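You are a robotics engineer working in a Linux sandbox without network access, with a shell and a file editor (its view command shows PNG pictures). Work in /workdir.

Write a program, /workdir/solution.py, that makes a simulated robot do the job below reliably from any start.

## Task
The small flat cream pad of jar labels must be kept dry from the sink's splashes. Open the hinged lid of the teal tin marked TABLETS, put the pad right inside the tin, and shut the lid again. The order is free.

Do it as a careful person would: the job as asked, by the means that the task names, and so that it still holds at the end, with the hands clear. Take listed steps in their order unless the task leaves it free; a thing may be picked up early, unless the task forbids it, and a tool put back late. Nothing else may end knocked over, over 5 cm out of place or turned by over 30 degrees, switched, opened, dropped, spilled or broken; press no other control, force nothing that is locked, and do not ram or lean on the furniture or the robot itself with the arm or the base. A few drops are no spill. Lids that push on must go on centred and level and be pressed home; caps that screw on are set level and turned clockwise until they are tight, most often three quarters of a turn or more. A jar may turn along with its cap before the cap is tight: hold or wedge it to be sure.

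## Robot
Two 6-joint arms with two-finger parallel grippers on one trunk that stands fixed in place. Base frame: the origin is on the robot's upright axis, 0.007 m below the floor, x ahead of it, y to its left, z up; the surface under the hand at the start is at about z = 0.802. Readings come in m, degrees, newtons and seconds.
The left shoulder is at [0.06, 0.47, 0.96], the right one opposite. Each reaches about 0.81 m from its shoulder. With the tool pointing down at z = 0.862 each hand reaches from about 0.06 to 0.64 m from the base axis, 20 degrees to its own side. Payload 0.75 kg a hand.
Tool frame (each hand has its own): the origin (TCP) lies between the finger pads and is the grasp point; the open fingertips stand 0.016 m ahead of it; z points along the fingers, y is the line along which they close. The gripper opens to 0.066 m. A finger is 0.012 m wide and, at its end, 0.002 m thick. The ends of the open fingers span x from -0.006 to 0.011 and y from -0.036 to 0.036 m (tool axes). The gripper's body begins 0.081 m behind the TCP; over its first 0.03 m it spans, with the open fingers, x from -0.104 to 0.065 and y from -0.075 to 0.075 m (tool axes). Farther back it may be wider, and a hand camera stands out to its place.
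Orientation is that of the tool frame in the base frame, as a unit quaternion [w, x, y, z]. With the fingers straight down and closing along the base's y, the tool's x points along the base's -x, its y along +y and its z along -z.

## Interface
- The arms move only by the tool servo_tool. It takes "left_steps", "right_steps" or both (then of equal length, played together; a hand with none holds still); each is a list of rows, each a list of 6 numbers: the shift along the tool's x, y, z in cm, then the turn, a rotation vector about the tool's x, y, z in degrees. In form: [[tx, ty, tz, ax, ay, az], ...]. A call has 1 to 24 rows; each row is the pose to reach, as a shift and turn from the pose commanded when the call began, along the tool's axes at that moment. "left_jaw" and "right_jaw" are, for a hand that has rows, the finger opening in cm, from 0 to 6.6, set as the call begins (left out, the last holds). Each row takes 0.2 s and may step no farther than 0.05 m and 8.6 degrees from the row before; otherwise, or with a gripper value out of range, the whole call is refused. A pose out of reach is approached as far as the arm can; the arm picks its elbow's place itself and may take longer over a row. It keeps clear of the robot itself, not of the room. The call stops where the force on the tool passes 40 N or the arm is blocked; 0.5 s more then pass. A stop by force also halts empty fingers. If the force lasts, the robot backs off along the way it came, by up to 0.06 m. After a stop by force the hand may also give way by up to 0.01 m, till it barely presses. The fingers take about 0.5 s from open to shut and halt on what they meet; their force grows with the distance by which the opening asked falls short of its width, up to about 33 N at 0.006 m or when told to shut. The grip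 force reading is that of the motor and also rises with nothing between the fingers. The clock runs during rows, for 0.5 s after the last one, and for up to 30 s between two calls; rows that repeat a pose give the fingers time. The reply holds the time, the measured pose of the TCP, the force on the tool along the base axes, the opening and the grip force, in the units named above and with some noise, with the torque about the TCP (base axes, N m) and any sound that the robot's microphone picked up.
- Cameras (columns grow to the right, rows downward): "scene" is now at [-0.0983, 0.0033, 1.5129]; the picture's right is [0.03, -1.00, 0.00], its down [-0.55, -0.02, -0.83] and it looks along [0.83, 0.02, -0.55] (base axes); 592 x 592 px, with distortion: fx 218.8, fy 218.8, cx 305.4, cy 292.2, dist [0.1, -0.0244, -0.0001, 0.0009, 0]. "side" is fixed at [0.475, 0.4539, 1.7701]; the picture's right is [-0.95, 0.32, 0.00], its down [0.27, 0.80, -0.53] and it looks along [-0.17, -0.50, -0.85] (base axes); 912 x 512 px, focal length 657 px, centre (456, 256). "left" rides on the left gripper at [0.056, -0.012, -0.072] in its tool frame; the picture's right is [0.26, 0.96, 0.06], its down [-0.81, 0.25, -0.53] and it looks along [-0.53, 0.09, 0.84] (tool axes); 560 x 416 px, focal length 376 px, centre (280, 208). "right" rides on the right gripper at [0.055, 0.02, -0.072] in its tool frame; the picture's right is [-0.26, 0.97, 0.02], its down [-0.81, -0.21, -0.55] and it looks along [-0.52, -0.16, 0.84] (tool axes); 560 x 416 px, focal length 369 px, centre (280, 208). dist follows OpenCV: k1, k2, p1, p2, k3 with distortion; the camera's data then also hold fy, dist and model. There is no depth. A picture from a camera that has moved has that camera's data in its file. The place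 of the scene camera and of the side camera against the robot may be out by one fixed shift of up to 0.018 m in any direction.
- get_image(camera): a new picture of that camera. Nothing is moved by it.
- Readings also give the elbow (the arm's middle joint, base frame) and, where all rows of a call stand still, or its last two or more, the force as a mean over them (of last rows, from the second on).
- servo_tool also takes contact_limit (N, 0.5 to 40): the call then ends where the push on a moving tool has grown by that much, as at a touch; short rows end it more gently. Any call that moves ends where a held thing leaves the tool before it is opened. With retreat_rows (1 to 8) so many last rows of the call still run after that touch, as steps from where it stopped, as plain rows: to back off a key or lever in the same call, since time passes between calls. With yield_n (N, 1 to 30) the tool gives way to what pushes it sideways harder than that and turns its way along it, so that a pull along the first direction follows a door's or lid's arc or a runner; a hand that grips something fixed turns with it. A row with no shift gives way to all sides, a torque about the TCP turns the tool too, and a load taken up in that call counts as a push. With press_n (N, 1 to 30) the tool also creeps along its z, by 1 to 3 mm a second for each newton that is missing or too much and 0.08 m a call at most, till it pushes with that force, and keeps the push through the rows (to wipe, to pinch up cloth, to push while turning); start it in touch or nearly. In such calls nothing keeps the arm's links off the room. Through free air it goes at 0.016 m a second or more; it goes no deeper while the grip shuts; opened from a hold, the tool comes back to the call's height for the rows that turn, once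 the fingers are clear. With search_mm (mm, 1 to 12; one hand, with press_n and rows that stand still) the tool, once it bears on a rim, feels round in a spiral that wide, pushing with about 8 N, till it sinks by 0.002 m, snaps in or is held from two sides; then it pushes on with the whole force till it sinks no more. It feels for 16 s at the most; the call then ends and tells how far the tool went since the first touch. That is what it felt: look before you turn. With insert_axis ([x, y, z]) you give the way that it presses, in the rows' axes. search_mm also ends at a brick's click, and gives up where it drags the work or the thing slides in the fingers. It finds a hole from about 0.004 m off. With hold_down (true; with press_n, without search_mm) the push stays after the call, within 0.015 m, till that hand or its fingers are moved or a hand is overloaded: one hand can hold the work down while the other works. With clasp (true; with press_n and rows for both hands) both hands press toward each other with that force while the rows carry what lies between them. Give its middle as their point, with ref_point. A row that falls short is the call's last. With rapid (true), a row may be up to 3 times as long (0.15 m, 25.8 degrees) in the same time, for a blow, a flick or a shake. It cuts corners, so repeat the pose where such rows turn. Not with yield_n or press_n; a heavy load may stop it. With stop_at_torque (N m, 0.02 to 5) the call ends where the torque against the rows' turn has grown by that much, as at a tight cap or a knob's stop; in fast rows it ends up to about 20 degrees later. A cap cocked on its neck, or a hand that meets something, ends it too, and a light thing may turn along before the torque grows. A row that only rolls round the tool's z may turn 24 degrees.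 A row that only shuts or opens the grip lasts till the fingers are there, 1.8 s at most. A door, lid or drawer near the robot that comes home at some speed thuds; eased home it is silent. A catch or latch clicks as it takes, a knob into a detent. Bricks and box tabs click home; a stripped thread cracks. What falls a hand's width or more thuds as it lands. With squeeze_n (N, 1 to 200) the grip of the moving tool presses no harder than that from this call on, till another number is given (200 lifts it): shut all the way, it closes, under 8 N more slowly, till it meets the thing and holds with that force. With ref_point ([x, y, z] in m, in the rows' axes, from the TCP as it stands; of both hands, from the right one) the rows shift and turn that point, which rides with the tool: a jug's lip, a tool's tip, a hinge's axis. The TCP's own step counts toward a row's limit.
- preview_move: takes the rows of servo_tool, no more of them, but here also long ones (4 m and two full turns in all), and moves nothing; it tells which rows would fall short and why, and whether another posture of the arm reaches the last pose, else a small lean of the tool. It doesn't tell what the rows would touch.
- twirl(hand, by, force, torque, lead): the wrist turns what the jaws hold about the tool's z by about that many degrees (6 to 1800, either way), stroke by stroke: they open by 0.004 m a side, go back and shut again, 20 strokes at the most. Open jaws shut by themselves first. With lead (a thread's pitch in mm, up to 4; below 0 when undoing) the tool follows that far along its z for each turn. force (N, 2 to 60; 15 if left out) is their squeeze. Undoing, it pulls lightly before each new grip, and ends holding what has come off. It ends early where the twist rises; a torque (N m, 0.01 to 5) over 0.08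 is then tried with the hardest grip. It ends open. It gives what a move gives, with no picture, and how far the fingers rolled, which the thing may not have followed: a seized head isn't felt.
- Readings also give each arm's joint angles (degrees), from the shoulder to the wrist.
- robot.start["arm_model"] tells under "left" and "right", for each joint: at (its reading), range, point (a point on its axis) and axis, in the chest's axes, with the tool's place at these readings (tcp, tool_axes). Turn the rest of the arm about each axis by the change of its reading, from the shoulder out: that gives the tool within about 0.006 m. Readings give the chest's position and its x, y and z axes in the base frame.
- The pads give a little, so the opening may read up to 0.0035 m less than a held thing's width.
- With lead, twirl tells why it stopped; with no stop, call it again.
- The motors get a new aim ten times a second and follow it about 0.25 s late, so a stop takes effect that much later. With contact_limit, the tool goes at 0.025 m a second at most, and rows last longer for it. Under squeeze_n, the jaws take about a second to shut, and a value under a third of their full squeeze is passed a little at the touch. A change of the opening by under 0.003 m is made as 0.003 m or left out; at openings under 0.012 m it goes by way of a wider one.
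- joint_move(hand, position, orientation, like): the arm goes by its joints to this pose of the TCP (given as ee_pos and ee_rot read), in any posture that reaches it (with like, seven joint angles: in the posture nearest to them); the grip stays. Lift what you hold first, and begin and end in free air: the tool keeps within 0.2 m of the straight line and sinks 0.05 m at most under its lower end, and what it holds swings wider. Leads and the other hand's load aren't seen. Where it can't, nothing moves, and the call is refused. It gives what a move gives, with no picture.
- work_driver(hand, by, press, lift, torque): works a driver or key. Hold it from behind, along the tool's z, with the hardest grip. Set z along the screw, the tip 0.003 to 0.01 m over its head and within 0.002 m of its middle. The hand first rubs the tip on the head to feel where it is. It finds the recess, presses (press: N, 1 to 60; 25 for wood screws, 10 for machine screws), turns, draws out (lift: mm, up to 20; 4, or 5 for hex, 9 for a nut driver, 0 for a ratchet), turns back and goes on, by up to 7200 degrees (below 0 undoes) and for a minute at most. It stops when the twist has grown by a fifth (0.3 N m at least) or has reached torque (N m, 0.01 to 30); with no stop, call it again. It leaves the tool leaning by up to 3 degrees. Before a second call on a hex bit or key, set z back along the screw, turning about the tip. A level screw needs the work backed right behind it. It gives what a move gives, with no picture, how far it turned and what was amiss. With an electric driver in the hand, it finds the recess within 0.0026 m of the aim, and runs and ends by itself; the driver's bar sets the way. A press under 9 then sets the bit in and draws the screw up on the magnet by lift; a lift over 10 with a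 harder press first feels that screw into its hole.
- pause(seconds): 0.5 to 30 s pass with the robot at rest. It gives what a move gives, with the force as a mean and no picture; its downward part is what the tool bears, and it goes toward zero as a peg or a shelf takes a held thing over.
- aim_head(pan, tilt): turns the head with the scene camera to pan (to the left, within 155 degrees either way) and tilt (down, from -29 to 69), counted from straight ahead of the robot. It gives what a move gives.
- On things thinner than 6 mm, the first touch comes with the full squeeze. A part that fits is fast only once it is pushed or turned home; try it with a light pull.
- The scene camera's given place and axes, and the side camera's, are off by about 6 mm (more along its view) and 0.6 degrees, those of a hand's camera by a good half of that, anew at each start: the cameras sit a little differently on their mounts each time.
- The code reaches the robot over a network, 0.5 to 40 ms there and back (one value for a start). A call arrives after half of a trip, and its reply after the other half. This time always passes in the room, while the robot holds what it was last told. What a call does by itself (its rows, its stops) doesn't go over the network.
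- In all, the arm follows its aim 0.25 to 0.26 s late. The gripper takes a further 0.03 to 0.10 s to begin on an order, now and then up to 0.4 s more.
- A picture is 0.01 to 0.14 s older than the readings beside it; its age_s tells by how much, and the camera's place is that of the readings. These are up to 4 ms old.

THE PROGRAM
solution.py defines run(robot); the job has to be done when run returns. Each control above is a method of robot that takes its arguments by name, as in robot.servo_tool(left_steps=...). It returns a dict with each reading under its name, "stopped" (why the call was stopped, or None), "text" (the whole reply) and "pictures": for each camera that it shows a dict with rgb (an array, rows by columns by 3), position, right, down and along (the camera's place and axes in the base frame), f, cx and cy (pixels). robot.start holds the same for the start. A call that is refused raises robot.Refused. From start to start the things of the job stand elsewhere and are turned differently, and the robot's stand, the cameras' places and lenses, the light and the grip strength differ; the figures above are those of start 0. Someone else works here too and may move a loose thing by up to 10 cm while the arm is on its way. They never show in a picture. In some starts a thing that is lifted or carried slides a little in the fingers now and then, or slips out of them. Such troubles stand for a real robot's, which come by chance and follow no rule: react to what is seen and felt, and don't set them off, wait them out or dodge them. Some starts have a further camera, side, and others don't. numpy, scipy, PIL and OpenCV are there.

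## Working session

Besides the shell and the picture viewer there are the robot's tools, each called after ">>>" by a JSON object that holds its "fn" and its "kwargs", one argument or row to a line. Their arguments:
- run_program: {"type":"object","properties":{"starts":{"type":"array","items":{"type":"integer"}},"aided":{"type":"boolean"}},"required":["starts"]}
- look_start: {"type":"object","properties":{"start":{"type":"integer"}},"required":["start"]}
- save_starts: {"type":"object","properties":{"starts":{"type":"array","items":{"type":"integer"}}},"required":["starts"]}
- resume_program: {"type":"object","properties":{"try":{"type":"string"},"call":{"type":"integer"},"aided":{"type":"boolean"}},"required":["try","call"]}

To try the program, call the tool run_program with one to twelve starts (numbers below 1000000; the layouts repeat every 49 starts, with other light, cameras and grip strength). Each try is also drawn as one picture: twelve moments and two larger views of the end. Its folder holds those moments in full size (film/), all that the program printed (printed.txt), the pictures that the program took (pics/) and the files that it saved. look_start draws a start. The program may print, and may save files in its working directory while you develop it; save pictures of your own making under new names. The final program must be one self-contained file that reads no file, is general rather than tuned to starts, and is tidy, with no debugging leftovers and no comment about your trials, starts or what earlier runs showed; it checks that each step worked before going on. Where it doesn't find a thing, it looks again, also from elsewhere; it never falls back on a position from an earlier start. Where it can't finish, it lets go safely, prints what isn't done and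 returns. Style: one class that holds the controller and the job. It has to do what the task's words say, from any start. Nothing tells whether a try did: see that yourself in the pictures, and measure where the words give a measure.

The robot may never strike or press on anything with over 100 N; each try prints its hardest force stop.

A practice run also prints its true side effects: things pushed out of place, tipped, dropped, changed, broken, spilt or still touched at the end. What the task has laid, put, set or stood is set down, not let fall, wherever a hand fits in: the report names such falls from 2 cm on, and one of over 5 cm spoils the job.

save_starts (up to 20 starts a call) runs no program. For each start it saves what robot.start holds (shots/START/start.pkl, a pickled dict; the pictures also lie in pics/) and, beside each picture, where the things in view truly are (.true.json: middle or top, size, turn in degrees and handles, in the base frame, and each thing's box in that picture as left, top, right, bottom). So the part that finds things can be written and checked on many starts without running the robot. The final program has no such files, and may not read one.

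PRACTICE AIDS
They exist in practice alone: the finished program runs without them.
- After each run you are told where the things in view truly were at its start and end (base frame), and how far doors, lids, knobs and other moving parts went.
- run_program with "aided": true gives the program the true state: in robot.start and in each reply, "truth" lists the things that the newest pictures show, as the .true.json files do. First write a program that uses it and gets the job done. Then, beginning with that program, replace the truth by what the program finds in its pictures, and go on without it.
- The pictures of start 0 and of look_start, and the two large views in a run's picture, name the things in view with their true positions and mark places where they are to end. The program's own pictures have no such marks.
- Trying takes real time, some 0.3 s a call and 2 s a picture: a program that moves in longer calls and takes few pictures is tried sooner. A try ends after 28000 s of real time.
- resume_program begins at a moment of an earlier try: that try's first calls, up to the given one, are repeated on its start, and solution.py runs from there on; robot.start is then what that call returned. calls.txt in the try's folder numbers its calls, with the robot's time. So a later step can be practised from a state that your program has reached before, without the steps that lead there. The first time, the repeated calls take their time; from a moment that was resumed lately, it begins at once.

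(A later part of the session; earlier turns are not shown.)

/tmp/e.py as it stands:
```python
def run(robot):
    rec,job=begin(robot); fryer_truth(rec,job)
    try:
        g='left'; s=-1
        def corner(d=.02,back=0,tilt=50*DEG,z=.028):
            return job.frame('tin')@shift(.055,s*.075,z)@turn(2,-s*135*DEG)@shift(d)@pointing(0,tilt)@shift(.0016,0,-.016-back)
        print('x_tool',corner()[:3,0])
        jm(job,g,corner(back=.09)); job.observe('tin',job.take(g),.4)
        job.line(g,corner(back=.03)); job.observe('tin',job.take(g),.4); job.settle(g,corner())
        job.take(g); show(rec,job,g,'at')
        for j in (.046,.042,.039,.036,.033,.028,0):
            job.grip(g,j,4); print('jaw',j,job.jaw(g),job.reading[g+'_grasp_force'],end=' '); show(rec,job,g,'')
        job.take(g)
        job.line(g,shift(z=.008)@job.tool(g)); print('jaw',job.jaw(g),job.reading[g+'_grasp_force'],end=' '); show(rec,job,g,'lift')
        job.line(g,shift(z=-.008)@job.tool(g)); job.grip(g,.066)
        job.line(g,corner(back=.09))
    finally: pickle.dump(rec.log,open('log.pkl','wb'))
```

View /workdir/v/a.png

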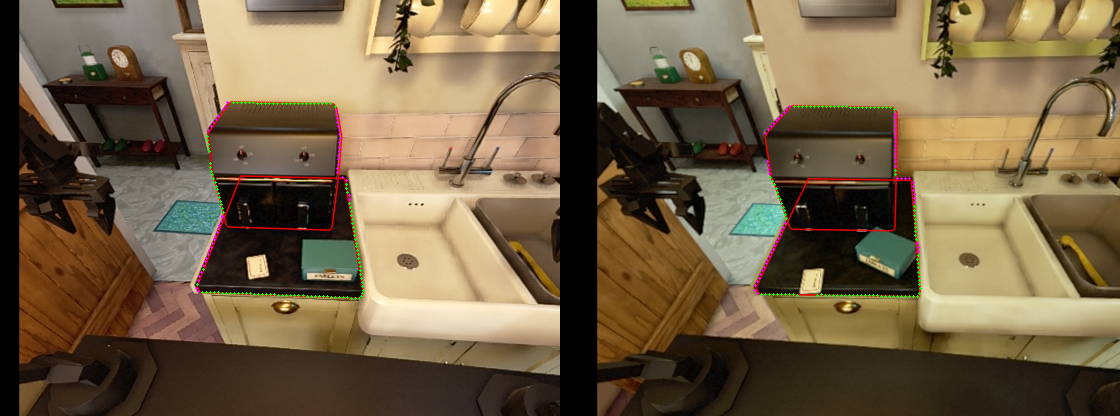

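```bash
cd /workdir && ls && cat mk.sh off.sh && cat src/a_head.py
```

```text
e.py
mk.sh
off.sh
pics
runs
shots
solution.py
src
start0
tools
v
#!/bin/sh
cd /workdir && cat src/[a-z]_*.py tools/dev.py tools/expbase.py e.py > solution.py
#!/bin/sh
cd /workdir && cat src/[a-z]_*.py tools/dev.py tools/expbase.py tools/offbase.py $1 > /tmp/t_$$.py && shift && OMP_NUM_THREADS=1 OPENBLAS_NUM_THREADS=1 python3 /tmp/t_$$.py "$@"
"""Open the TABLETS tin, lay the pad of jar labels in it and shut the lid.

Lengths are in metres and angles in radians. Frames are 4 x 4 matrices in the
base frame; the helpers work on whole arrays of them.
"""
import cv2
import numpy as np
from scipy.spatial.transform import Rotation

DEG = np.pi / 180
HANDS = ("left", "right")
SIDE = {"left": 1, "right": -1}
OTHER = {"left": "right", "right": "left"}
UP = np.array([0.0, 0.0, 1.0])

UPPER_ARM, FOREARM, HAND_LENGTH, ARM_CRANK = 0.30594, 0.3, 0.1998, 11.31 * DEG
JOINT_LOW = np.array([-100, -60, 36, -168, 15, -168]) * DEG
JOINT_HIGH = np.array([100, 78, 160, 168, 122, 168]) * DEG
JOINT_DRIFT = np.array([0.6, 0.7, 0.8, 1.2, 1.2, 1.5]) * DEG
JOINT_STIFFNESS = np.array([185, 230, 380, 42, 150, 15])
JAW_OPEN, FINGERTIP = 0.066, 0.016

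TIN_DEPTH, TIN_WIDTH, TIN_HEIGHT = 0.110, 0.150, 0.050
HINGE = (-0.057, 0.0, 0.051)
LID_EDGE, TAB_END, TAB_WIDTH, LID_THICKNESS = 0.113, 0.126, 0.030, 0.005
TWIST = 20 * DEG
TABLETS_TOP = 0.019
PAD_SIZE = np.array([0.080, 0.055, 0.006])
# The bounds of the counter, the sink, the tap, the fryer and its handles, from between its dials.
ROOM = [((-0.6, -2, -1), (1, 1, 0)),
        ((-0.36, -2, 0), (0.3, -0.255, 0.03)),
        ((-0.04, -0.86, 0), (0.3, -0.47, 0.5)),
        ((-0.022, -0.185, 0), (0.28, 0.185, 0.305)),
        ((-0.087, -0.101, 0.04), (0, -0.074, 0.14)),
        ((-0.087, 0.074, 0.04), (0, 0.101, 0.14))]

# Places in the vector of estimates: joint offsets, camera mounts, the counter's
# height, the tin (x, y, yaw), its lid's angle, the pad and the fryer (x, y, yaw).
OFFSETS = {"left": slice(0, 6), "right": slice(6, 12)}
MOUNT = {"left": slice(12, 18), "right": slice(18, 24), "scene": slice(24, 30)}
COUNTER, LID = 30, 31
PLACE = {"tin": slice(32, 35), "pad": slice(35, 38), "fryer": slice(38, 41)}
UNKNOWNS = 41


def turn(axis, angle):
    """Frames turned about the x, y or z axis (0, 1, 2)."""
    angle = np.asarray(angle, float)
    i, j = (axis + 1) % 3, (axis + 2) % 3
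    frame = np.tile(np.eye(4), angle.shape + (1, 1))
    frame[..., i, i] = frame[..., j, j] = np.cos(angle)
    frame[..., j, i], frame[..., i, j] = np.sin(angle), -np.sin(angle)
    return frame


def shift(x=0.0, y=0.0, z=0.0):
    """Frames shifted by x, y and z."""
    offset = np.stack(np.broadcast_arrays(x, y, z), -1)
    frame = np.tile(np.eye(4), offset.shape[:-1] + (1, 1))
    frame[..., :3, 3] = offset
    return frame


def carry(frame, points):
    """Points given in a frame, in that frame's parent."""
    return points @ np.swapaxes(frame[..., :3, :3], -1, -2) + frame[..., None, :3, 3]


def distance(a, b):
    """The shift and the angle between frames."""
    trace = (a[..., :3, :3] * b[..., :3, :3]).sum((-1, -2))
    return (np.linalg.norm(a[..., :3, 3] - b[..., :3, 3], axis=-1),
            np.arccos(np.clip((trace - 1) / 2, -1, 1)))


def pointing(heading, tilt, roll=0.0):
    """A tool that points down, tilted towards a heading and rolled about itself."""
    return turn(2, heading) @ turn(1, np.pi - tilt) @ turn(2, roll)


def shoulder(hand):
    return np.array([0.06, 0.47 * SIDE[hand], 0.96])


def forearm(hand, q):
    """The frame at the wrist, with z along the forearm."""
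    return (shift(*shoulder(hand)) @ turn(2, q[..., 0]) @ turn(1, q[..., 1])
            @ shift(z=UPPER_ARM) @ turn(1, q[..., 2]) @ shift(z=FOREARM))


def forward(hand, q):
    """The tool's frame at these joint angles."""
    return (forearm(hand, q) @ turn(2, q[..., 3]) @ turn(1, q[..., 4])
            @ turn(2, q[..., 5]) @ shift(z=HAND_LENGTH))


def inverse(hand, tool):
    """The joint angles for a tool frame; out of reach, the elbow comes out straight."""
    x, y, z = np.moveaxis(tool[..., :3, 3] - tool[..., :3, 2] * HAND_LENGTH - shoulder(hand), -1, 0)
    cosine = (x * x + y * y + z * z - UPPER_ARM ** 2 - FOREARM ** 2) / (2 * UPPER_ARM * FOREARM)
    elbow = np.arccos(np.clip(cosine, -1, 1))
    lean = (np.arctan2(np.hypot(x, y), z)
            - np.arctan2(FOREARM * np.sin(elbow), UPPER_ARM + FOREARM * np.cos(elbow)))
    waist = np.arctan2(y, x)
    m = turn(1, -lean - elbow) @ turn(2, -waist) @ tool
    return np.stack([waist, lean, elbow, np.arctan2(m[..., 1, 2], m[..., 0, 2]),
                     np.arccos(np.clip(m[..., 2, 2], -1, 1)),
                     np.arctan2(m[..., 2, 1], -m[..., 2, 0])], -1)


def deflection(q, point, force):
    """How far the joints' aim must lead them for a point of the tool to exert a force."""
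    places = carry(forward("left", q + 1e-5 * np.eye(7, 6)), point[None])[:, 0]
    return (places[:6] - places[6]) @ force / 1e-5 / JOINT_STIFFNESS


def subdivide(path, step, angle):
    """A joint path of one or both arms with rows added, so that the tools' steps keep within the limits."""
    rows = [path[0]]
    for a, b in zip(path, path[1:]):
        fine = forward("left", np.linspace(a, b, 13))
        moved, turned = distance(fine[:-1], fine[1:])
        count = 12 * max(moved.max() / step, turned.max() / angle, np.abs(b - a).max() / 18 / angle)
        rows.extend(np.linspace(a, b, int(count) + 2)[1:])
    return np.array(rows)


def slab(x0, x1, y, levels, radius=0.0):
    """The corners of a rounded block; levels are pairs of a height and an inset."""
    angle = np.linspace(0, np.pi / 2, 4 if radius > 0.003 else 2)
    return np.array([[cx + sx * (radius - inset) * np.cos(a),
                      sy * (y - radius + (radius - inset) * np.sin(a)), z]
                     for z, inset in levels for cx, sx in ((x0 + radius, -1), (x1 - radius, 1))
                     for sy in (-1, 1) for a in (angle if radius else [0])])


BODY_CORNERS = slab(-TIN_DEPTH / 2, TIN_DEPTH / 2, TIN_WIDTH / 2,
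                    [(0, 0.002), (0.002, 0), (TIN_HEIGHT, 0)], 0.007)
LID_CORNERS = slab(0.001, LID_EDGE, TIN_WIDTH / 2 + 0.001,
                   [(-0.0005, 0.0015), (0.001, 0), (0.0038, 0), (0.0053, 0.0015)], 0.002)
TAB_CORNERS = slab(LID_EDGE - 0.001, TAB_END, TAB_WIDTH / 2, [(0.001, 0), (LID_THICKNESS, 0)])
LABEL_CORNERS = slab(TIN_DEPTH / 2, TIN_DEPTH / 2 + 0.0007, 0.060, [(0.008, 0), (0.034, 0)])
ROD_CORNERS = slab(-0.003, 0.003, 0.045, [(-0.003, 0.002), (-0.001, 0), (0.001, 0), (0.003, 0.002)], 0.002)
COUNTER_CORNERS = slab(-0.268, 0.33, 0.228, [(-0.03, 0), (0, 0)]) - [0, 0.028, 0]
FRYER_CORNERS = np.vstack([slab(-0.015, 0.285, 0.185, [(0, 0), (0.2, 0)], 0.015),
                           slab(0.025, 0.285, 0.185, [(0.292, 0), (0.305, 0.012)], 0.015)])
PAD_CORNERS = slab(-PAD_SIZE[0] / 2, PAD_SIZE[0] / 2, PAD_SIZE[1] / 2, [(0, 0), (PAD_SIZE[2], 0)])
# A finger's cross-sections at its tip, in its middle and at its root; y counts from its pad.
FINGER = np.array([[[-1.6, 0.4, 16], [-1.5, 1.0, 16], [8.4, 2.0, 16], [8.4, 0.5, 16]],
                   [[-14.5, 3.9, -20], [-12, 17, -20], [15.5, 17.8, -20], [18.5, 2.7, -20]],
                   [[-31, 6, -66], [-28, 29, -66], [28, 29, -66], [31, 6, -66]]]) / 1000
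FINGER_PAD = np.linspace(*np.linspace(FINGER[:2, 0], FINGER[:2, 3], 5, axis=1), 25).reshape(-1, 3)


def fingers(jaw, sections=3):
    """The corners of both fingers in the tool's frame."""
    corners = FINGER[:sections].reshape(-1, 3) + [0, jaw / 2, 0]
    return [corners, corners * [1, -1, 1]]


def tip_first(tool, jaw, direction):
    """Tools shifted so that the fingertips' foremost corner in a direction lies at the origin."""
    corners = carry(tool, np.vstack(fingers(jaw, 1)))
    foremost = np.take_along_axis(corners, (corners @ direction).argmax(-1)[..., None, None], -2)
    return shift(*np.moveaxis(-foremost[..., 0, :], -1, 0)) @ tool


def grid(xs, ys, zs, radius):
    """Balls (x, y, z, radius) on a grid given in millimetres."""
    return np.array([[x, y, z, radius] for x in xs for y in ys for z in zs]) / 1000


def finger_balls():
    """Points all over one finger, closer together towards its tip."""
    heights = np.array([16, 13, 10, 6, 2, -3, -9, -16, -24, -33, -43, -54, -66]) / 1000
    corners = np.array([[[np.interp(z, FINGER[::-1, 0, 2], FINGER[::-1, corner, axis])
                          for axis in range(3)] for corner in range(4)] for z in heights])
    middles = (corners + np.roll(corners, 1, 1))[:, 1::2] / 2
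    points = np.concatenate([corners, middles], 1).reshape(-1, 3)
    return np.c_[points, 0.06 * (0.006 - points[:, 2]).clip(0)]


FINGER_BALLS = finger_balls()
HAND_BALLS = np.vstack([
    grid((-17, 5, 27), (-67, -45, -22, 0, 22, 45, 67), (-89, -112), 15),
    grid((-96, -76, -56, -38), (-14, 14), (-94, -114, -134), 15),
    grid((-60, -30), (0,), (-150,), 26),
    grid((54,), (-14, 20), (-78, -96), 21),
    grid((0,), (0,), (-135, -165, -200), 44)])
FOREARM_BALLS = grid((0,), (0,), range(-40, -301, -40), 42)


def arm_balls(hand, q, jaw):
    """The centres and radii of balls that cover the fingers, the hand and the forearm."""
    finger = FINGER_BALLS + [0, jaw / 2, 0, 0]
    balls = np.vstack([finger, finger * [1, -1, 1, 1], HAND_BALLS])
    return (np.concatenate([carry(forward(hand, q), balls[:, :3]),
                            carry(forearm(hand, q), FOREARM_BALLS[:, :3])], -2),
            np.r_[balls[:, 3], FOREARM_BALLS[:, 3]])


def block(frame, low, high):
    """A box with these bounds in a frame, as its own frame and half its size."""
    low, high = np.array(low), np.array(high)
    return frame @ shift(*(low + high) / 2), (high - low) / 2


def gap(points, box):
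    """The distance of points from a box, negative inside it."""
    frame, half = box
    outside = np.abs((points - frame[..., None, :3, 3]) @ frame[..., :3, :3]) - half
    x, y, z = np.moveaxis(outside, -1, 0)
    deepest = np.maximum(np.maximum(x, y), z)
    return np.sqrt(x.clip(0) ** 2 + y.clip(0) ** 2 + z.clip(0) ** 2) + np.minimum(deepest, 0)


def apart(balls, others):
    """The least distance between two sets of balls, from every other one of them."""
    (a, radii), (b, other_radii) = ((np.float32(c[..., ::2, :]), r[::2]) for c, r in (balls, others))
    squares = (a ** 2).sum(-1)[..., None] + (b ** 2).sum(-1) - 2 * a @ b.T
    return ((np.sqrt(squares.clip(0)) - np.float32(other_radii)).min(-1) - radii).min(-1)


def ease(q):
    """How far joint angles are within their limits."""
    return np.minimum(q - JOINT_LOW, JOINT_HIGH - q).min(-1)


def sample(image, pixels):
    """An image's values at fractional pixels; NaN outside it."""
    grid = pixels.reshape(len(pixels), -1, 2).astype(np.float32)
    values = cv2.remap(image, grid, None, cv2.INTER_LINEAR, borderValue=(np.nan,) * 4)
    return values.reshape(pixels.shape[:-1] + image.shape[2:])


class Trouble(Exception):
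    """A step didn't work."""
```

```bash
cd /workdir && cat src/b_arm.py src/c_vision.py
```

```text
class LabelsIntoTin:
    """The arms' controller, the estimate of the scene and the job."""

    def __init__(self, robot):
        self.robot = robot
        self.reading = robot.start
        self.random = np.random.default_rng(0)
        self.pad_inside = False
        self.dbg = {}  # DEV
        self.held = None
        self.pushing = {}

        self.x = np.zeros(UNKNOWNS)
        spread = np.full(UNKNOWNS, 0.01)
        for hand in HANDS:
            spread[OFFSETS[hand]] = np.array([1.2, 1.2, 1.5, 2, 2, 3.5]) * DEG
            spread[MOUNT[hand]] = [0.004] * 3 + [0.35 * DEG] * 3
        spread[MOUNT["scene"]] = [0.008] * 3 + [0.6 * DEG] * 3
        self.x[COUNTER] = 0.91
        self.P = np.diag(spread ** 2)

        self.bracket = {hand: np.linalg.inv(self.read_tool(hand))
                        @ self.camera_frame(robot.start["pictures"][hand]) for hand in HANDS}
        self.lead = {hand: np.zeros(6) for hand in HANDS}
        self.friction = {hand: np.ones(6) for hand in HANDS}
        self.friction_doubt = {hand: np.tile(np.diag([DEG ** 2, 0.1]), (6, 1, 1)) for hand in HANDS}
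        self.command = {hand: self.read_joints(hand) - self.dead_band(self.read_joints(hand))[0]
                        for hand in HANDS}

    # ---------------------------------------------------------------- arms

    def read_tool(self, hand):
        """The tool's frame as the motors read it."""
        angles = np.delete(self.reading[f"{hand}_joint angles"], 2) * DEG
        angles[[0, 3, 5]] *= -SIDE[hand]
        tool = forward(hand, angles + [0, ARM_CRANK, -ARM_CRANK, 0, 0, 0])
        tool[:3, 3] = self.reading[f"{hand}_ee_pos"]
        return tool

    def read_joints(self, hand):
        return inverse(hand, self.read_tool(hand))

    def joints(self, hand):
        """Where the joints truly are, as far as the cameras have shown."""
        return self.read_joints(hand) + self.x[OFFSETS[hand]]

    def tool(self, hand):
        return forward(hand, self.joints(hand))

    def jaw(self, hand):
        return self.reading[f"{hand}_gripper_width"]

    @staticmethod
    def dead_band(q):
        """How far each joint sags off its command, and half the play that friction leaves it."""
        reach = UPPER_ARM * np.sin(q[1]) + FOREARM * np.sin(q[1] + q[2])
        return (np.array([0, 4.8 * (reach - 0.22), 0, 0, 0, 0]) * DEG,
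                np.array([0.15, 0.2 + 2.1 * reach, 0.45, 0.3, 0.12, 0.12]) * DEG)

    def learn_friction(self, hand, travel):
        """Correct each joint's believed command and friction by where a free move ended."""
        q = self.read_joints(hand)
        sag, play = self.dead_band(q)
        lag = play * self.lead[hand]
        surprise = q - (self.command[hand] + sag - self.friction[hand] * lag)
        change = np.zeros((6, 2))
        for j, doubt in enumerate(self.friction_doubt[hand]):
            doubt[0, 0] += DEG ** 2 * (0.002 + min(travel, 0.5))
            slope = np.array([1, -lag[j]])
            noise = 0.07 * DEG + 2 * play[j] * (abs(self.lead[hand][j]) < 1)
            gain = doubt @ slope / (slope @ doubt @ slope + noise ** 2)
            change[j] = gain * surprise[j]
            doubt -= np.outer(gain, slope @ doubt)
        self.command[hand] = self.command[hand] + change[:, 0]
        self.friction[hand] = np.clip(self.friction[hand] + change[:, 1], 0.3, 2)

    def lose_command(self, hand):
        """After the robot has changed its command by itself, take the measured pose for it."""
        self.command[hand] = self.read_joints(hand)
        self.lead[hand] = np.zeros(6)
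        self.friction_doubt[hand][:, 0, 0] += (3 * DEG) ** 2
        self.pushing.pop(hand, None)

    def aim(self, hand):
        """Where a move begins: at the arm's pose or, while it pushes, at its last goal."""
        return self.pushing.get(hand, self.read_joints(hand)) + self.x[OFFSETS[hand]]

    def commands(self, hand, path):
        """The commands that lead the joints' friction and sag along a path of true angles."""
        path = path - self.x[OFFSETS[hand]]
        commands = [self.command[hand]]
        for before, q in zip(path, path[1:]):
            self.lead[hand] = np.clip(self.lead[hand] + (q - before) / (0.04 * DEG), -1, 1)
            sag, play = self.dead_band(q)
            commands.append(q - sag + self.friction[hand] * play * self.lead[hand])
        return commands

    def drive(self, goals, step=0.035, free=True, **options):
        """Move each hand named in goals through its true joint angles. False if the move was stopped."""
        starts = {hand: self.tool(hand) for hand in goals}
        path = subdivide(np.stack([[self.aim(hand), *goals[hand]] for hand in goals], 1),
                         step, min(6 * DEG, 250 * DEG * step))
        commands = np.stack([self.commands(hand, path[:, i]) for i, hand in enumerate(goals)], 1)
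        done = self.send(list(goals), subdivide(commands, 0.048, 8.3 * DEG)[1:], **options)

        for hand, start in starts.items():
            moved, turned = distance(start, self.tool(hand))
            travel = moved + 0.2 * turned
            self.loosen(OFFSETS[hand], JOINT_DRIFT * np.sqrt(min(travel + 0.01, 0.5)))
            self.pushing.pop(hand, None)
            if done and free:
                self.learn_friction(hand, travel)
            elif done:
                self.pushing[hand] = goals[hand][-1] - self.x[OFFSETS[hand]]
        return done

    def send(self, hands, commands, jaws=None, **options):
        """Play joint commands (rows by hands) through servo_tool."""
        options.update({f"{hand}_jaw": round(100 * jaw, 2) for hand, jaw in (jaws or {}).items()})
        for first in range(0, len(commands), 24):
            for hand, chunk in zip(hands, np.swapaxes(commands[first:first + 24], 0, 1)):
                steps = np.linalg.inv(forward(hand, self.command[hand])) @ forward(hand, chunk)
                turns = Rotation.from_matrix(steps[:, :3, :3]).as_rotvec(degrees=True)
                options[f"{hand}_steps"] = np.c_[100 * steps[:, :3, 3], turns].tolist()
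                self.command[hand] = chunk[-1]
            self.reading = self.robot.servo_tool(**options)
            if self.reading["stopped"]:
                for hand in hands:
                    self.lose_command(hand)
                return False
        return True

    def grip(self, hand, jaw, rows=3, **options):
        """Set the fingers' opening with the arm at rest."""
        self.send([hand], np.tile(self.command[hand], (rows, 1, 1)), {hand: jaw}, **options)

    def line(self, hand, goal, step=0.01, **options):
        """Move the tool straight to a frame."""
        start = forward(hand, self.aim(hand))
        count = int(distance(start, goal)[0] / 0.02) + 1
        tools = forward(hand, np.linspace(self.aim(hand), inverse(hand, goal), count + 1)[1:])
        tools[:, :3, 3] = np.linspace(start[:3, 3], goal[:3, 3], count + 1)[1:]
        return self.drive({hand: inverse(hand, tools)}, step, **options)

    def settle(self, hand, goal, tolerance=0.001):
        """Correct the tool's pose until it is on the goal; gives the distance left."""
        for _ in range(4):
            moved, turned = distance(self.tool(hand), goal)
            if moved < tolerance and turned < 10 * tolerance or not self.line(hand, goal):
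                break
        return distance(self.tool(hand), goal)[0]

    # ---------------------------------------------------------------- seeing

    @staticmethod
    def camera_frame(picture):
        frame = np.eye(4)
        frame[:3] = np.transpose([picture[key] for key in ("right", "down", "along", "position")])
        return frame

    def take(self, camera):
        """A new picture, with the state of the hand that took it."""
        view = dict(self.robot.get_image(camera=camera)["pictures"][camera], camera=camera)
        if camera in HANDS:
            view.update(joints=self.read_joints(camera), jaw=self.jaw(camera))
        return view

    def view_tool(self, view, x):
        return forward(view["camera"], view["joints"] + x[OFFSETS[view["camera"]]])

    def eye(self, view, x):
        """The true frame of the camera."""
        camera = view["camera"]
        error = shift(*x[MOUNT[camera]][:3])
        error[:3, :3] = Rotation.from_rotvec(x[MOUNT[camera]][3:]).as_matrix()
        if camera in HANDS:
            return self.view_tool(view, x) @ self.bracket[camera] @ error
        return self.camera_frame(view) @ error

    def project(self, view, x, points):
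        """The pixels of points, and their depths."""
        local = carry(np.linalg.inv(self.eye(view, x)), points)
        depth = np.maximum(local[:, 2:], 0.005)
        plane = local[:, :2] / depth
        if view.get("dist") is not None:
            k1, k2 = view["dist"][:2]
            r2 = np.minimum((plane ** 2).sum(1, keepdims=True), 3)
            plane = plane * (1 + k1 * r2 + k2 * r2 ** 2)
        focal = [view["f"], view.get("fy") or view["f"]]
        return plane * focal + [view["cx"], view["cy"]], depth[:, 0]

    def frame(self, thing, x=None):
        """The frame of a thing that stands on the counter."""
        x = self.x if x is None else x
        px, py, yaw = np.moveaxis(x[..., PLACE[thing]], -1, 0)
        return shift(px, py, x[..., COUNTER]) @ turn(2, yaw)

    def lid_frame(self, angle, x=None):
        return self.frame("tin", x) @ shift(*HINGE) @ turn(1, -np.asarray(angle))

    def parts(self, thing, view, x):
        """The corners of each convex part of a thing."""
        if thing == "fingers":
            return [carry(self.view_tool(view, x), part) for part in fingers(view["jaw"], 2)]
        frame = self.frame(thing, x)
        if thing == "fryer":
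            return [carry(frame, COUNTER_CORNERS), carry(frame, FRYER_CORNERS)]
        if thing == "pad":
            return [carry(frame, PAD_CORNERS + self.pad_inside * TABLETS_TOP * UP)]
        lid = self.lid_frame(x[..., LID], x)
        return [carry(frame, BODY_CORNERS), carry(lid, LID_CORNERS), carry(lid, TAB_CORNERS),
                carry(frame, LABEL_CORNERS), carry(lid, ROD_CORNERS)]

    def features(self, thing, view, x):
        """The parts that show: each with its kind of likeness and the parts that may cover it."""
        if thing == "pad":
            return [(0, 0, [])]
        if thing != "tin":
            return [(0, 0, [1]), (1, 0, [0])]
        eye = (np.linalg.inv(self.frame("tin", x)) @ self.eye(view, x))[:3, 3]
        features = [(0, 0, [1, 2]), (1, 0, [0, 2]), (2, 1, [])]
        if eye[0] > TIN_DEPTH / 2 + 0.15 * np.linalg.norm(eye):
            features.append((3, 2, [1, 2]))
        if eye[0] < HINGE[0] - eye[2] * max(0.15, np.sin(x[LID] - 1)) and view["camera"] in HANDS:
            features.append((4, 1, []))
        return features

    def hidden(self, thing, view):
        """The pixels where something else stands before the thing."""
        mask = np.zeros(view["rgb"].shape[:2], np.uint8)
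        if thing == "fingers":
            return mask > 0
        covers = []
        if view["camera"] in HANDS:
            covers += [carry(self.view_tool(view, self.x), part) for part in fingers(view["jaw"])]
        if thing == "pad" and not self.pad_inside:
            covers += self.parts("tin", view, self.x)[:3]
        for corners in covers:
            pixels, depth = self.project(view, self.x, corners)
            if depth.max() > 0.01:
                cv2.fillConvexPoly(mask, cv2.convexHull(pixels.clip(-4000, 4000).astype(np.int32)), 1)
        for hand in set(HANDS) - {view["camera"]}:
            centres, radii = arm_balls(hand, self.joints(hand), self.jaw(hand))
            for pixel, depth, radius in zip(*self.project(view, self.x, centres), radii):
                if depth > radius + 0.02:
                    cv2.circle(mask, tuple(pixel.astype(int)), int(view["f"] * (radius + 0.004) / depth), 1, -1)
        return cv2.dilate(mask, np.ones((11, 11) if view["camera"] in HANDS else (3, 3))) > 0

    def likeness(self, thing, view):
        """Images that step down by about one where a part of the thing ends; NaN where it is hidden."""
        smooth = cv2.GaussianBlur(view["rgb"].astype(np.float32), (0, 0), 0.7)
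        red, green, blue = np.moveaxis(smooth, -1, 0)
        cyan = 0.6 * green + 0.4 * blue
        teal = np.clip((cyan - red) / (cyan + red + 25), -0.04, 0.2) / 0.1
        brass = np.clip((red - blue) / (red + blue + 20), -0.1, 1) / 0.25
        cream = np.log(red + 20) / 0.6
        dark = -np.log(red + green + blue + 30) / 0.5
        likeness = np.dstack({"tin": [teal, brass, cream], "pad": [cream] * 3}.get(thing, [dark] * 3))
        likeness[self.hidden(thing, view)] = np.nan
        return likeness

    def outline(self, thing, view, x):
        """Points on the parts' outlines: weights of the corners, pixels, outward normals and kinds."""
        parts = self.parts(thing, view, x)
        pixels, depth = self.project(view, x, np.vstack(parts))
        first = np.cumsum([0] + [len(part) for part in parts])
        hulls = [a + cv2.convexHull(pixels[a:b].astype(np.float32), returnPoints=False).ravel()
                 for a, b in zip(first, first[1:])]
        sides = [pixels[np.roll(hull, -1)] - pixels[hull] for hull in hulls]
        lengths = [np.hypot(*side.T) + 1e-9 for side in sides]
        outward = [side[:, ::-1] * [1, -1] / length[:, None] for side, length in zip(sides, lengths)]
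        spacing = 4 if view["camera"] in HANDS or thing == "fryer" else 1.5
        found = []
        for part, kind, covers in self.features(thing, view, x):
            counts = np.minimum(lengths[part] / spacing + 0.4, 80).astype(int)
            side = np.repeat(np.arange(len(counts)), counts)
            along = np.concatenate([(np.arange(count) + 0.5) / count for count in counts])
            a, b = hulls[part][side], np.roll(hulls[part], -1)[side]
            points, normals = pixels[a] + along[:, None] * sides[part][side], outward[part][side]
            keep = np.minimum(depth[a], depth[b]) > 0.01
            if thing == "fingers":
                keep &= np.minimum(a % 8, b % 8) < 4
            for other in covers:
                beyond = (points + 0.5 * spacing * normals)[:, None] - pixels[hulls[other]]
                keep &= (beyond * outward[other]).sum(-1).max(1) > 0.3 * spacing
            share = (along * depth[a] / (along * depth[a] + (1 - along) * depth[b]))[:, None]
            weights = (1 - share) * np.eye(len(pixels))[a] + share * np.eye(len(pixels))[b]
            found.append((weights[keep], points[keep], normals[keep], np.full(keep.sum(), kind)))
        return [np.concatenate(column) for column in zip(*found)]

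    def slopes(self, thing, view, x, weights):
        """How the outline's pixels move with each unknown."""
        def pixels(state):
            return self.project(view, state, weights @ np.vstack(self.parts(thing, view, state)))[0]

        camera = view["camera"]
        used = np.r_[MOUNT[camera], OFFSETS.get(camera, slice(0, 0)), COUNTER, LID,
                     PLACE.get(thing, slice(0, 0))]
        slopes, points = np.zeros((len(weights), 2, UNKNOWNS)), pixels(x)
        for i in used:
            slopes[:, :, i] = (pixels(x + 1e-5 * np.eye(UNKNOWNS)[i]) - points) / 1e-5
        return slopes

    def coarse_match(self, likeness, points, normals, kinds, slopes, doubt):
        """The likely change of the unknowns that lays the outline best on the picture."""
        values, vectors = np.linalg.eigh(doubt)
        root = vectors * np.sqrt(values.clip(0))
        _, sizes, modes = np.linalg.svd((slopes @ root).reshape(-1, UNKNOWNS), full_matrices=False)
        basis = root @ modes[:7].T
        motion = np.float32(slopes @ basis).reshape(-1, basis.shape[1])
        blur = np.clip(sizes[0] / np.sqrt(len(points)) / 4, 0.8, 9)
        best = np.zeros((1, basis.shape[1]), np.float32)
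        for spread in (1.4, 0.6, 0.35, 0.2, 0.1):
            smooth = cv2.GaussianBlur(likeness, (0, 0), blur / 2)
            trials = best[self.random.integers(len(best), size=1000)]
            trials[20:] += spread * self.random.normal(size=trials[20:].shape)
            moved = points + (trials @ motion.T).reshape(len(trials), -1, 2)
            steps = sample(smooth, moved - blur * normals) - sample(smooth, moved + blur * normals)
            steps = np.nan_to_num(steps[:, np.arange(len(points)), kinds]).clip(-1, 1)
            best = trials[np.argsort(0.002 * (trials ** 2).sum(1) - steps.mean(1))[:6]]
            blur = max(0.8, 0.7 * blur)
        return basis @ best[0]

    @staticmethod
    def edges(colour, likeness, points, normals, kinds, reach):
        """The way along each normal to the thing's edge, and how clear that edge is."""
        way, rows = np.arange(-reach - 3, reach + 3.1, 0.5), np.arange(len(points))
        across = normals[:, None, None, ::-1] * [1, -1] * np.array([[-1], [0], [1]])
        grid = points[:, None, None] + way[:, None, None] * normals[:, None, None] + across
        colours, likes = sample(colour, grid).mean(2), sample(likeness, grid).mean(2)[rows, :, kinds]
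        contrast = np.nan_to_num(np.linalg.norm(colours[:, 8:-4] - colours[:, 4:-8], axis=-1))
        score = contrast * np.nan_to_num(likes[:, :-12] - likes[:, 12:]).clip(0, 1)
        peak = score[:, 1:-1].argmax(1) + 1
        a, b, c = (contrast[rows, peak + k] for k in (-1, 0, 1))
        fraction = np.clip(0.5 * (a - c) / np.minimum(a - 2 * b + c, -1e-6), -1, 1)
        strength = score[rows, peak]
        return way[6:-6][peak] + 0.5 * fraction, np.minimum(strength / 20, 1) * (strength > 3)

    def match(self, thing, view, prior, doubt):
        """Fit the thing's outline to a picture: the share that fits, the estimate and its doubt."""
        likeness, colour = self.likeness(thing, view), view["rgb"].astype(np.float32)
        if thing in ("fingers", "tin"):
            colour = 16 * np.sqrt(colour + (4 if thing == "fingers" else 20))
        x, information = prior.copy(), np.linalg.inv(doubt)
        for reach in (0, 8, 5, 3, 3) if view["camera"] in HANDS else (0, 2, 2, 1.5):
            outline = self.outline(thing, view, x)
            seen = np.isfinite(sample(likeness, outline[1])[:, 0]) if len(outline[1]) else np.zeros(0)
            if seen.sum() < 16:
                return 0.0, prior, doubt
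            weights, points, normals, kinds = (column[seen] for column in outline)
            slopes = self.slopes(thing, view, x, weights)
            if not reach:
                few = slice(None, None, len(points) // 100 + 1)
                x += self.coarse_match(likeness, points[few], normals[few], kinds[few], slopes[few], doubt)
                continue
            gaps, clarity = self.edges(colour, likeness, points, normals, kinds, reach)
            slope = np.einsum("na,nak->nk", normals, slopes)
            scale, change = max(0.75, reach / 3), np.zeros(UNKNOWNS)
            for _ in range(5):
                miss = (gaps - slope @ change) / scale
                weight = (0.02 if thing == "fryer" else 0.15) * clarity / (1 + miss ** 2) / scale ** 2
                total = information + slope.T @ (weight[:, None] * slope)
                change = np.linalg.solve(total, slope.T @ (weight * gaps) - information @ (x - prior))
            x += change
        self.dbg[x.tobytes()] = (thing, view, x, points, points + gaps[:, None] * normals, miss, clarity)  # DEV
        return np.mean((np.abs(miss) < 1.6) * np.minimum(3 * clarity, 1)), x, np.linalg.inv(total)

    def observe(self, thing, view, needed=0.5, guesses=None):
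        """Take over the best fit of a thing if enough of its outline is there."""
        fits = [self.match(thing, view, x, self.P) for x in guesses or [self.x]]
        while not guesses and len(fits) < 4 and fits[-1][0] < 0.85:
            fits.append(self.match(thing, view, self.x, self.P))
        share, x, doubt = max(fits, key=lambda fit: fit[0])
        self.note('observe', thing, view["camera"], share, x, [round(float(f[0]), 2) for f in fits])  # DEV
        if share >= needed:
            self.x, self.P = x, doubt
        return share >= needed

    def search(self, thing, view, frame, low, high, lid=(0, 0)):
        """The unknowns with the thing where its hull fits best, within bounds (x, y, yaw) in a frame."""
        size = {"fryer": 0.02, "tin": 0.007, "pad": 0.005}[thing] * view["f"]
        blur = max(1.2, size / np.linalg.norm((self.eye(view, self.x) - frame)[:3, 3]))
        likeness = cv2.GaussianBlur(self.likeness(thing, view)[..., 0], (0, 0), blur / 2)
        directions = turn(2, np.arange(24) * np.pi / 12)[:, :2, 0]

        def unknowns(p):
            x, place = np.tile(self.x, (len(p), 1)), frame @ shift(p[:, 0], p[:, 1]) @ turn(2, p[:, 2])
            x[:, PLACE[thing]] = np.c_[place[:, :2, 3], np.arctan2(place[:, 1, 0], place[:, 0, 0])]
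            if thing == "tin":
                x[:, LID] = p[:, 3]
            return x

        def rate(p):
            corners = np.concatenate(self.parts(thing, view, unknowns(p))[:2], 1)
            pixels = self.project(view, self.x, corners.reshape(-1, 3))[0].reshape(len(p), -1, 2)
            hull = np.take_along_axis(pixels, (pixels @ directions.T).argmax(1)[..., None], 1)
            sides = np.roll(hull, -1, 1) - hull
            lengths = np.linalg.norm(sides, axis=-1, keepdims=True) + 1e-6
            points = hull[:, :, None] + sides[:, :, None] * np.linspace(0.1, 0.9, 5)[:, None]
            out = blur * (sides[..., ::-1] * [1, -1] / lengths)[:, :, None]
            steps = sum(np.nan_to_num(sample(likeness, points - k * out) - sample(likeness, points + k * out))
                        .clip(-2, 2) for k in (1, 3))
            return (steps * lengths).mean(2).sum(1) / lengths.sum((1, 2))

        return unknowns(self.best(rate, [*low, lid[0]], [*high, lid[1]], 3000)[1][None])[0]

    def forget(self, index, spread):
        """Drop what is known of some unknowns beyond the given spread."""
        index = np.r_[index]
        self.P[index] = self.P[:, index] = 0
        self.P[index, index] = np.square(spread)

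    def loosen(self, index, spread):
        """Allow for a change of some unknowns."""
        index = np.r_[index]
        self.P[index, index] += np.square(spread)


    def find_fryer(self, view):
        self.forget(PLACE["fryer"], [0.015, 0.015, 0.05])
        guess = self.search("fryer", view, shift(z=self.x[COUNTER]), (0.4, -0.3, -1), (0.9, 0.5, 1))
        return self.observe("fryer", view, 0.4, [guess] * 2)

    def find_tin(self, view):
        """Search the counter for the tin, with its lid down or up and its front either way."""
        self.forget(np.r_[PLACE["tin"], LID], [0.01, 0.01, 0.1, 0.15])
        guesses = [self.search("tin", view, self.frame("fryer"), (-0.28, -0.24, -np.pi), (-0.05, 0.2, np.pi), lid)
                   for lid in ((0, 0.35), (0.35, 1.75))]
        turned = guesses[0].copy()
        turned[PLACE["tin"]] += [0, 0, np.pi]
        return self.observe("tin", view, 0.6, [*guesses, turned])

    def find_pad(self, view):
        """Search the counter for the pad or, if it is thought to be there, the inside of the tin."""
        self.forget(PLACE["pad"], [0.01, 0.01, 0.1])
        if self.pad_inside:
            guess = self.search("pad", view, self.frame("tin"), (-0.03, -0.05, 0), (0.03, 0.05, np.pi))
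        else:
            guess = self.search("pad", view, self.frame("fryer"), (-0.27, -0.23, 0), (-0.03, 0.2, np.pi))
        return self.observe("pad", view, 0.7, [guess])
```

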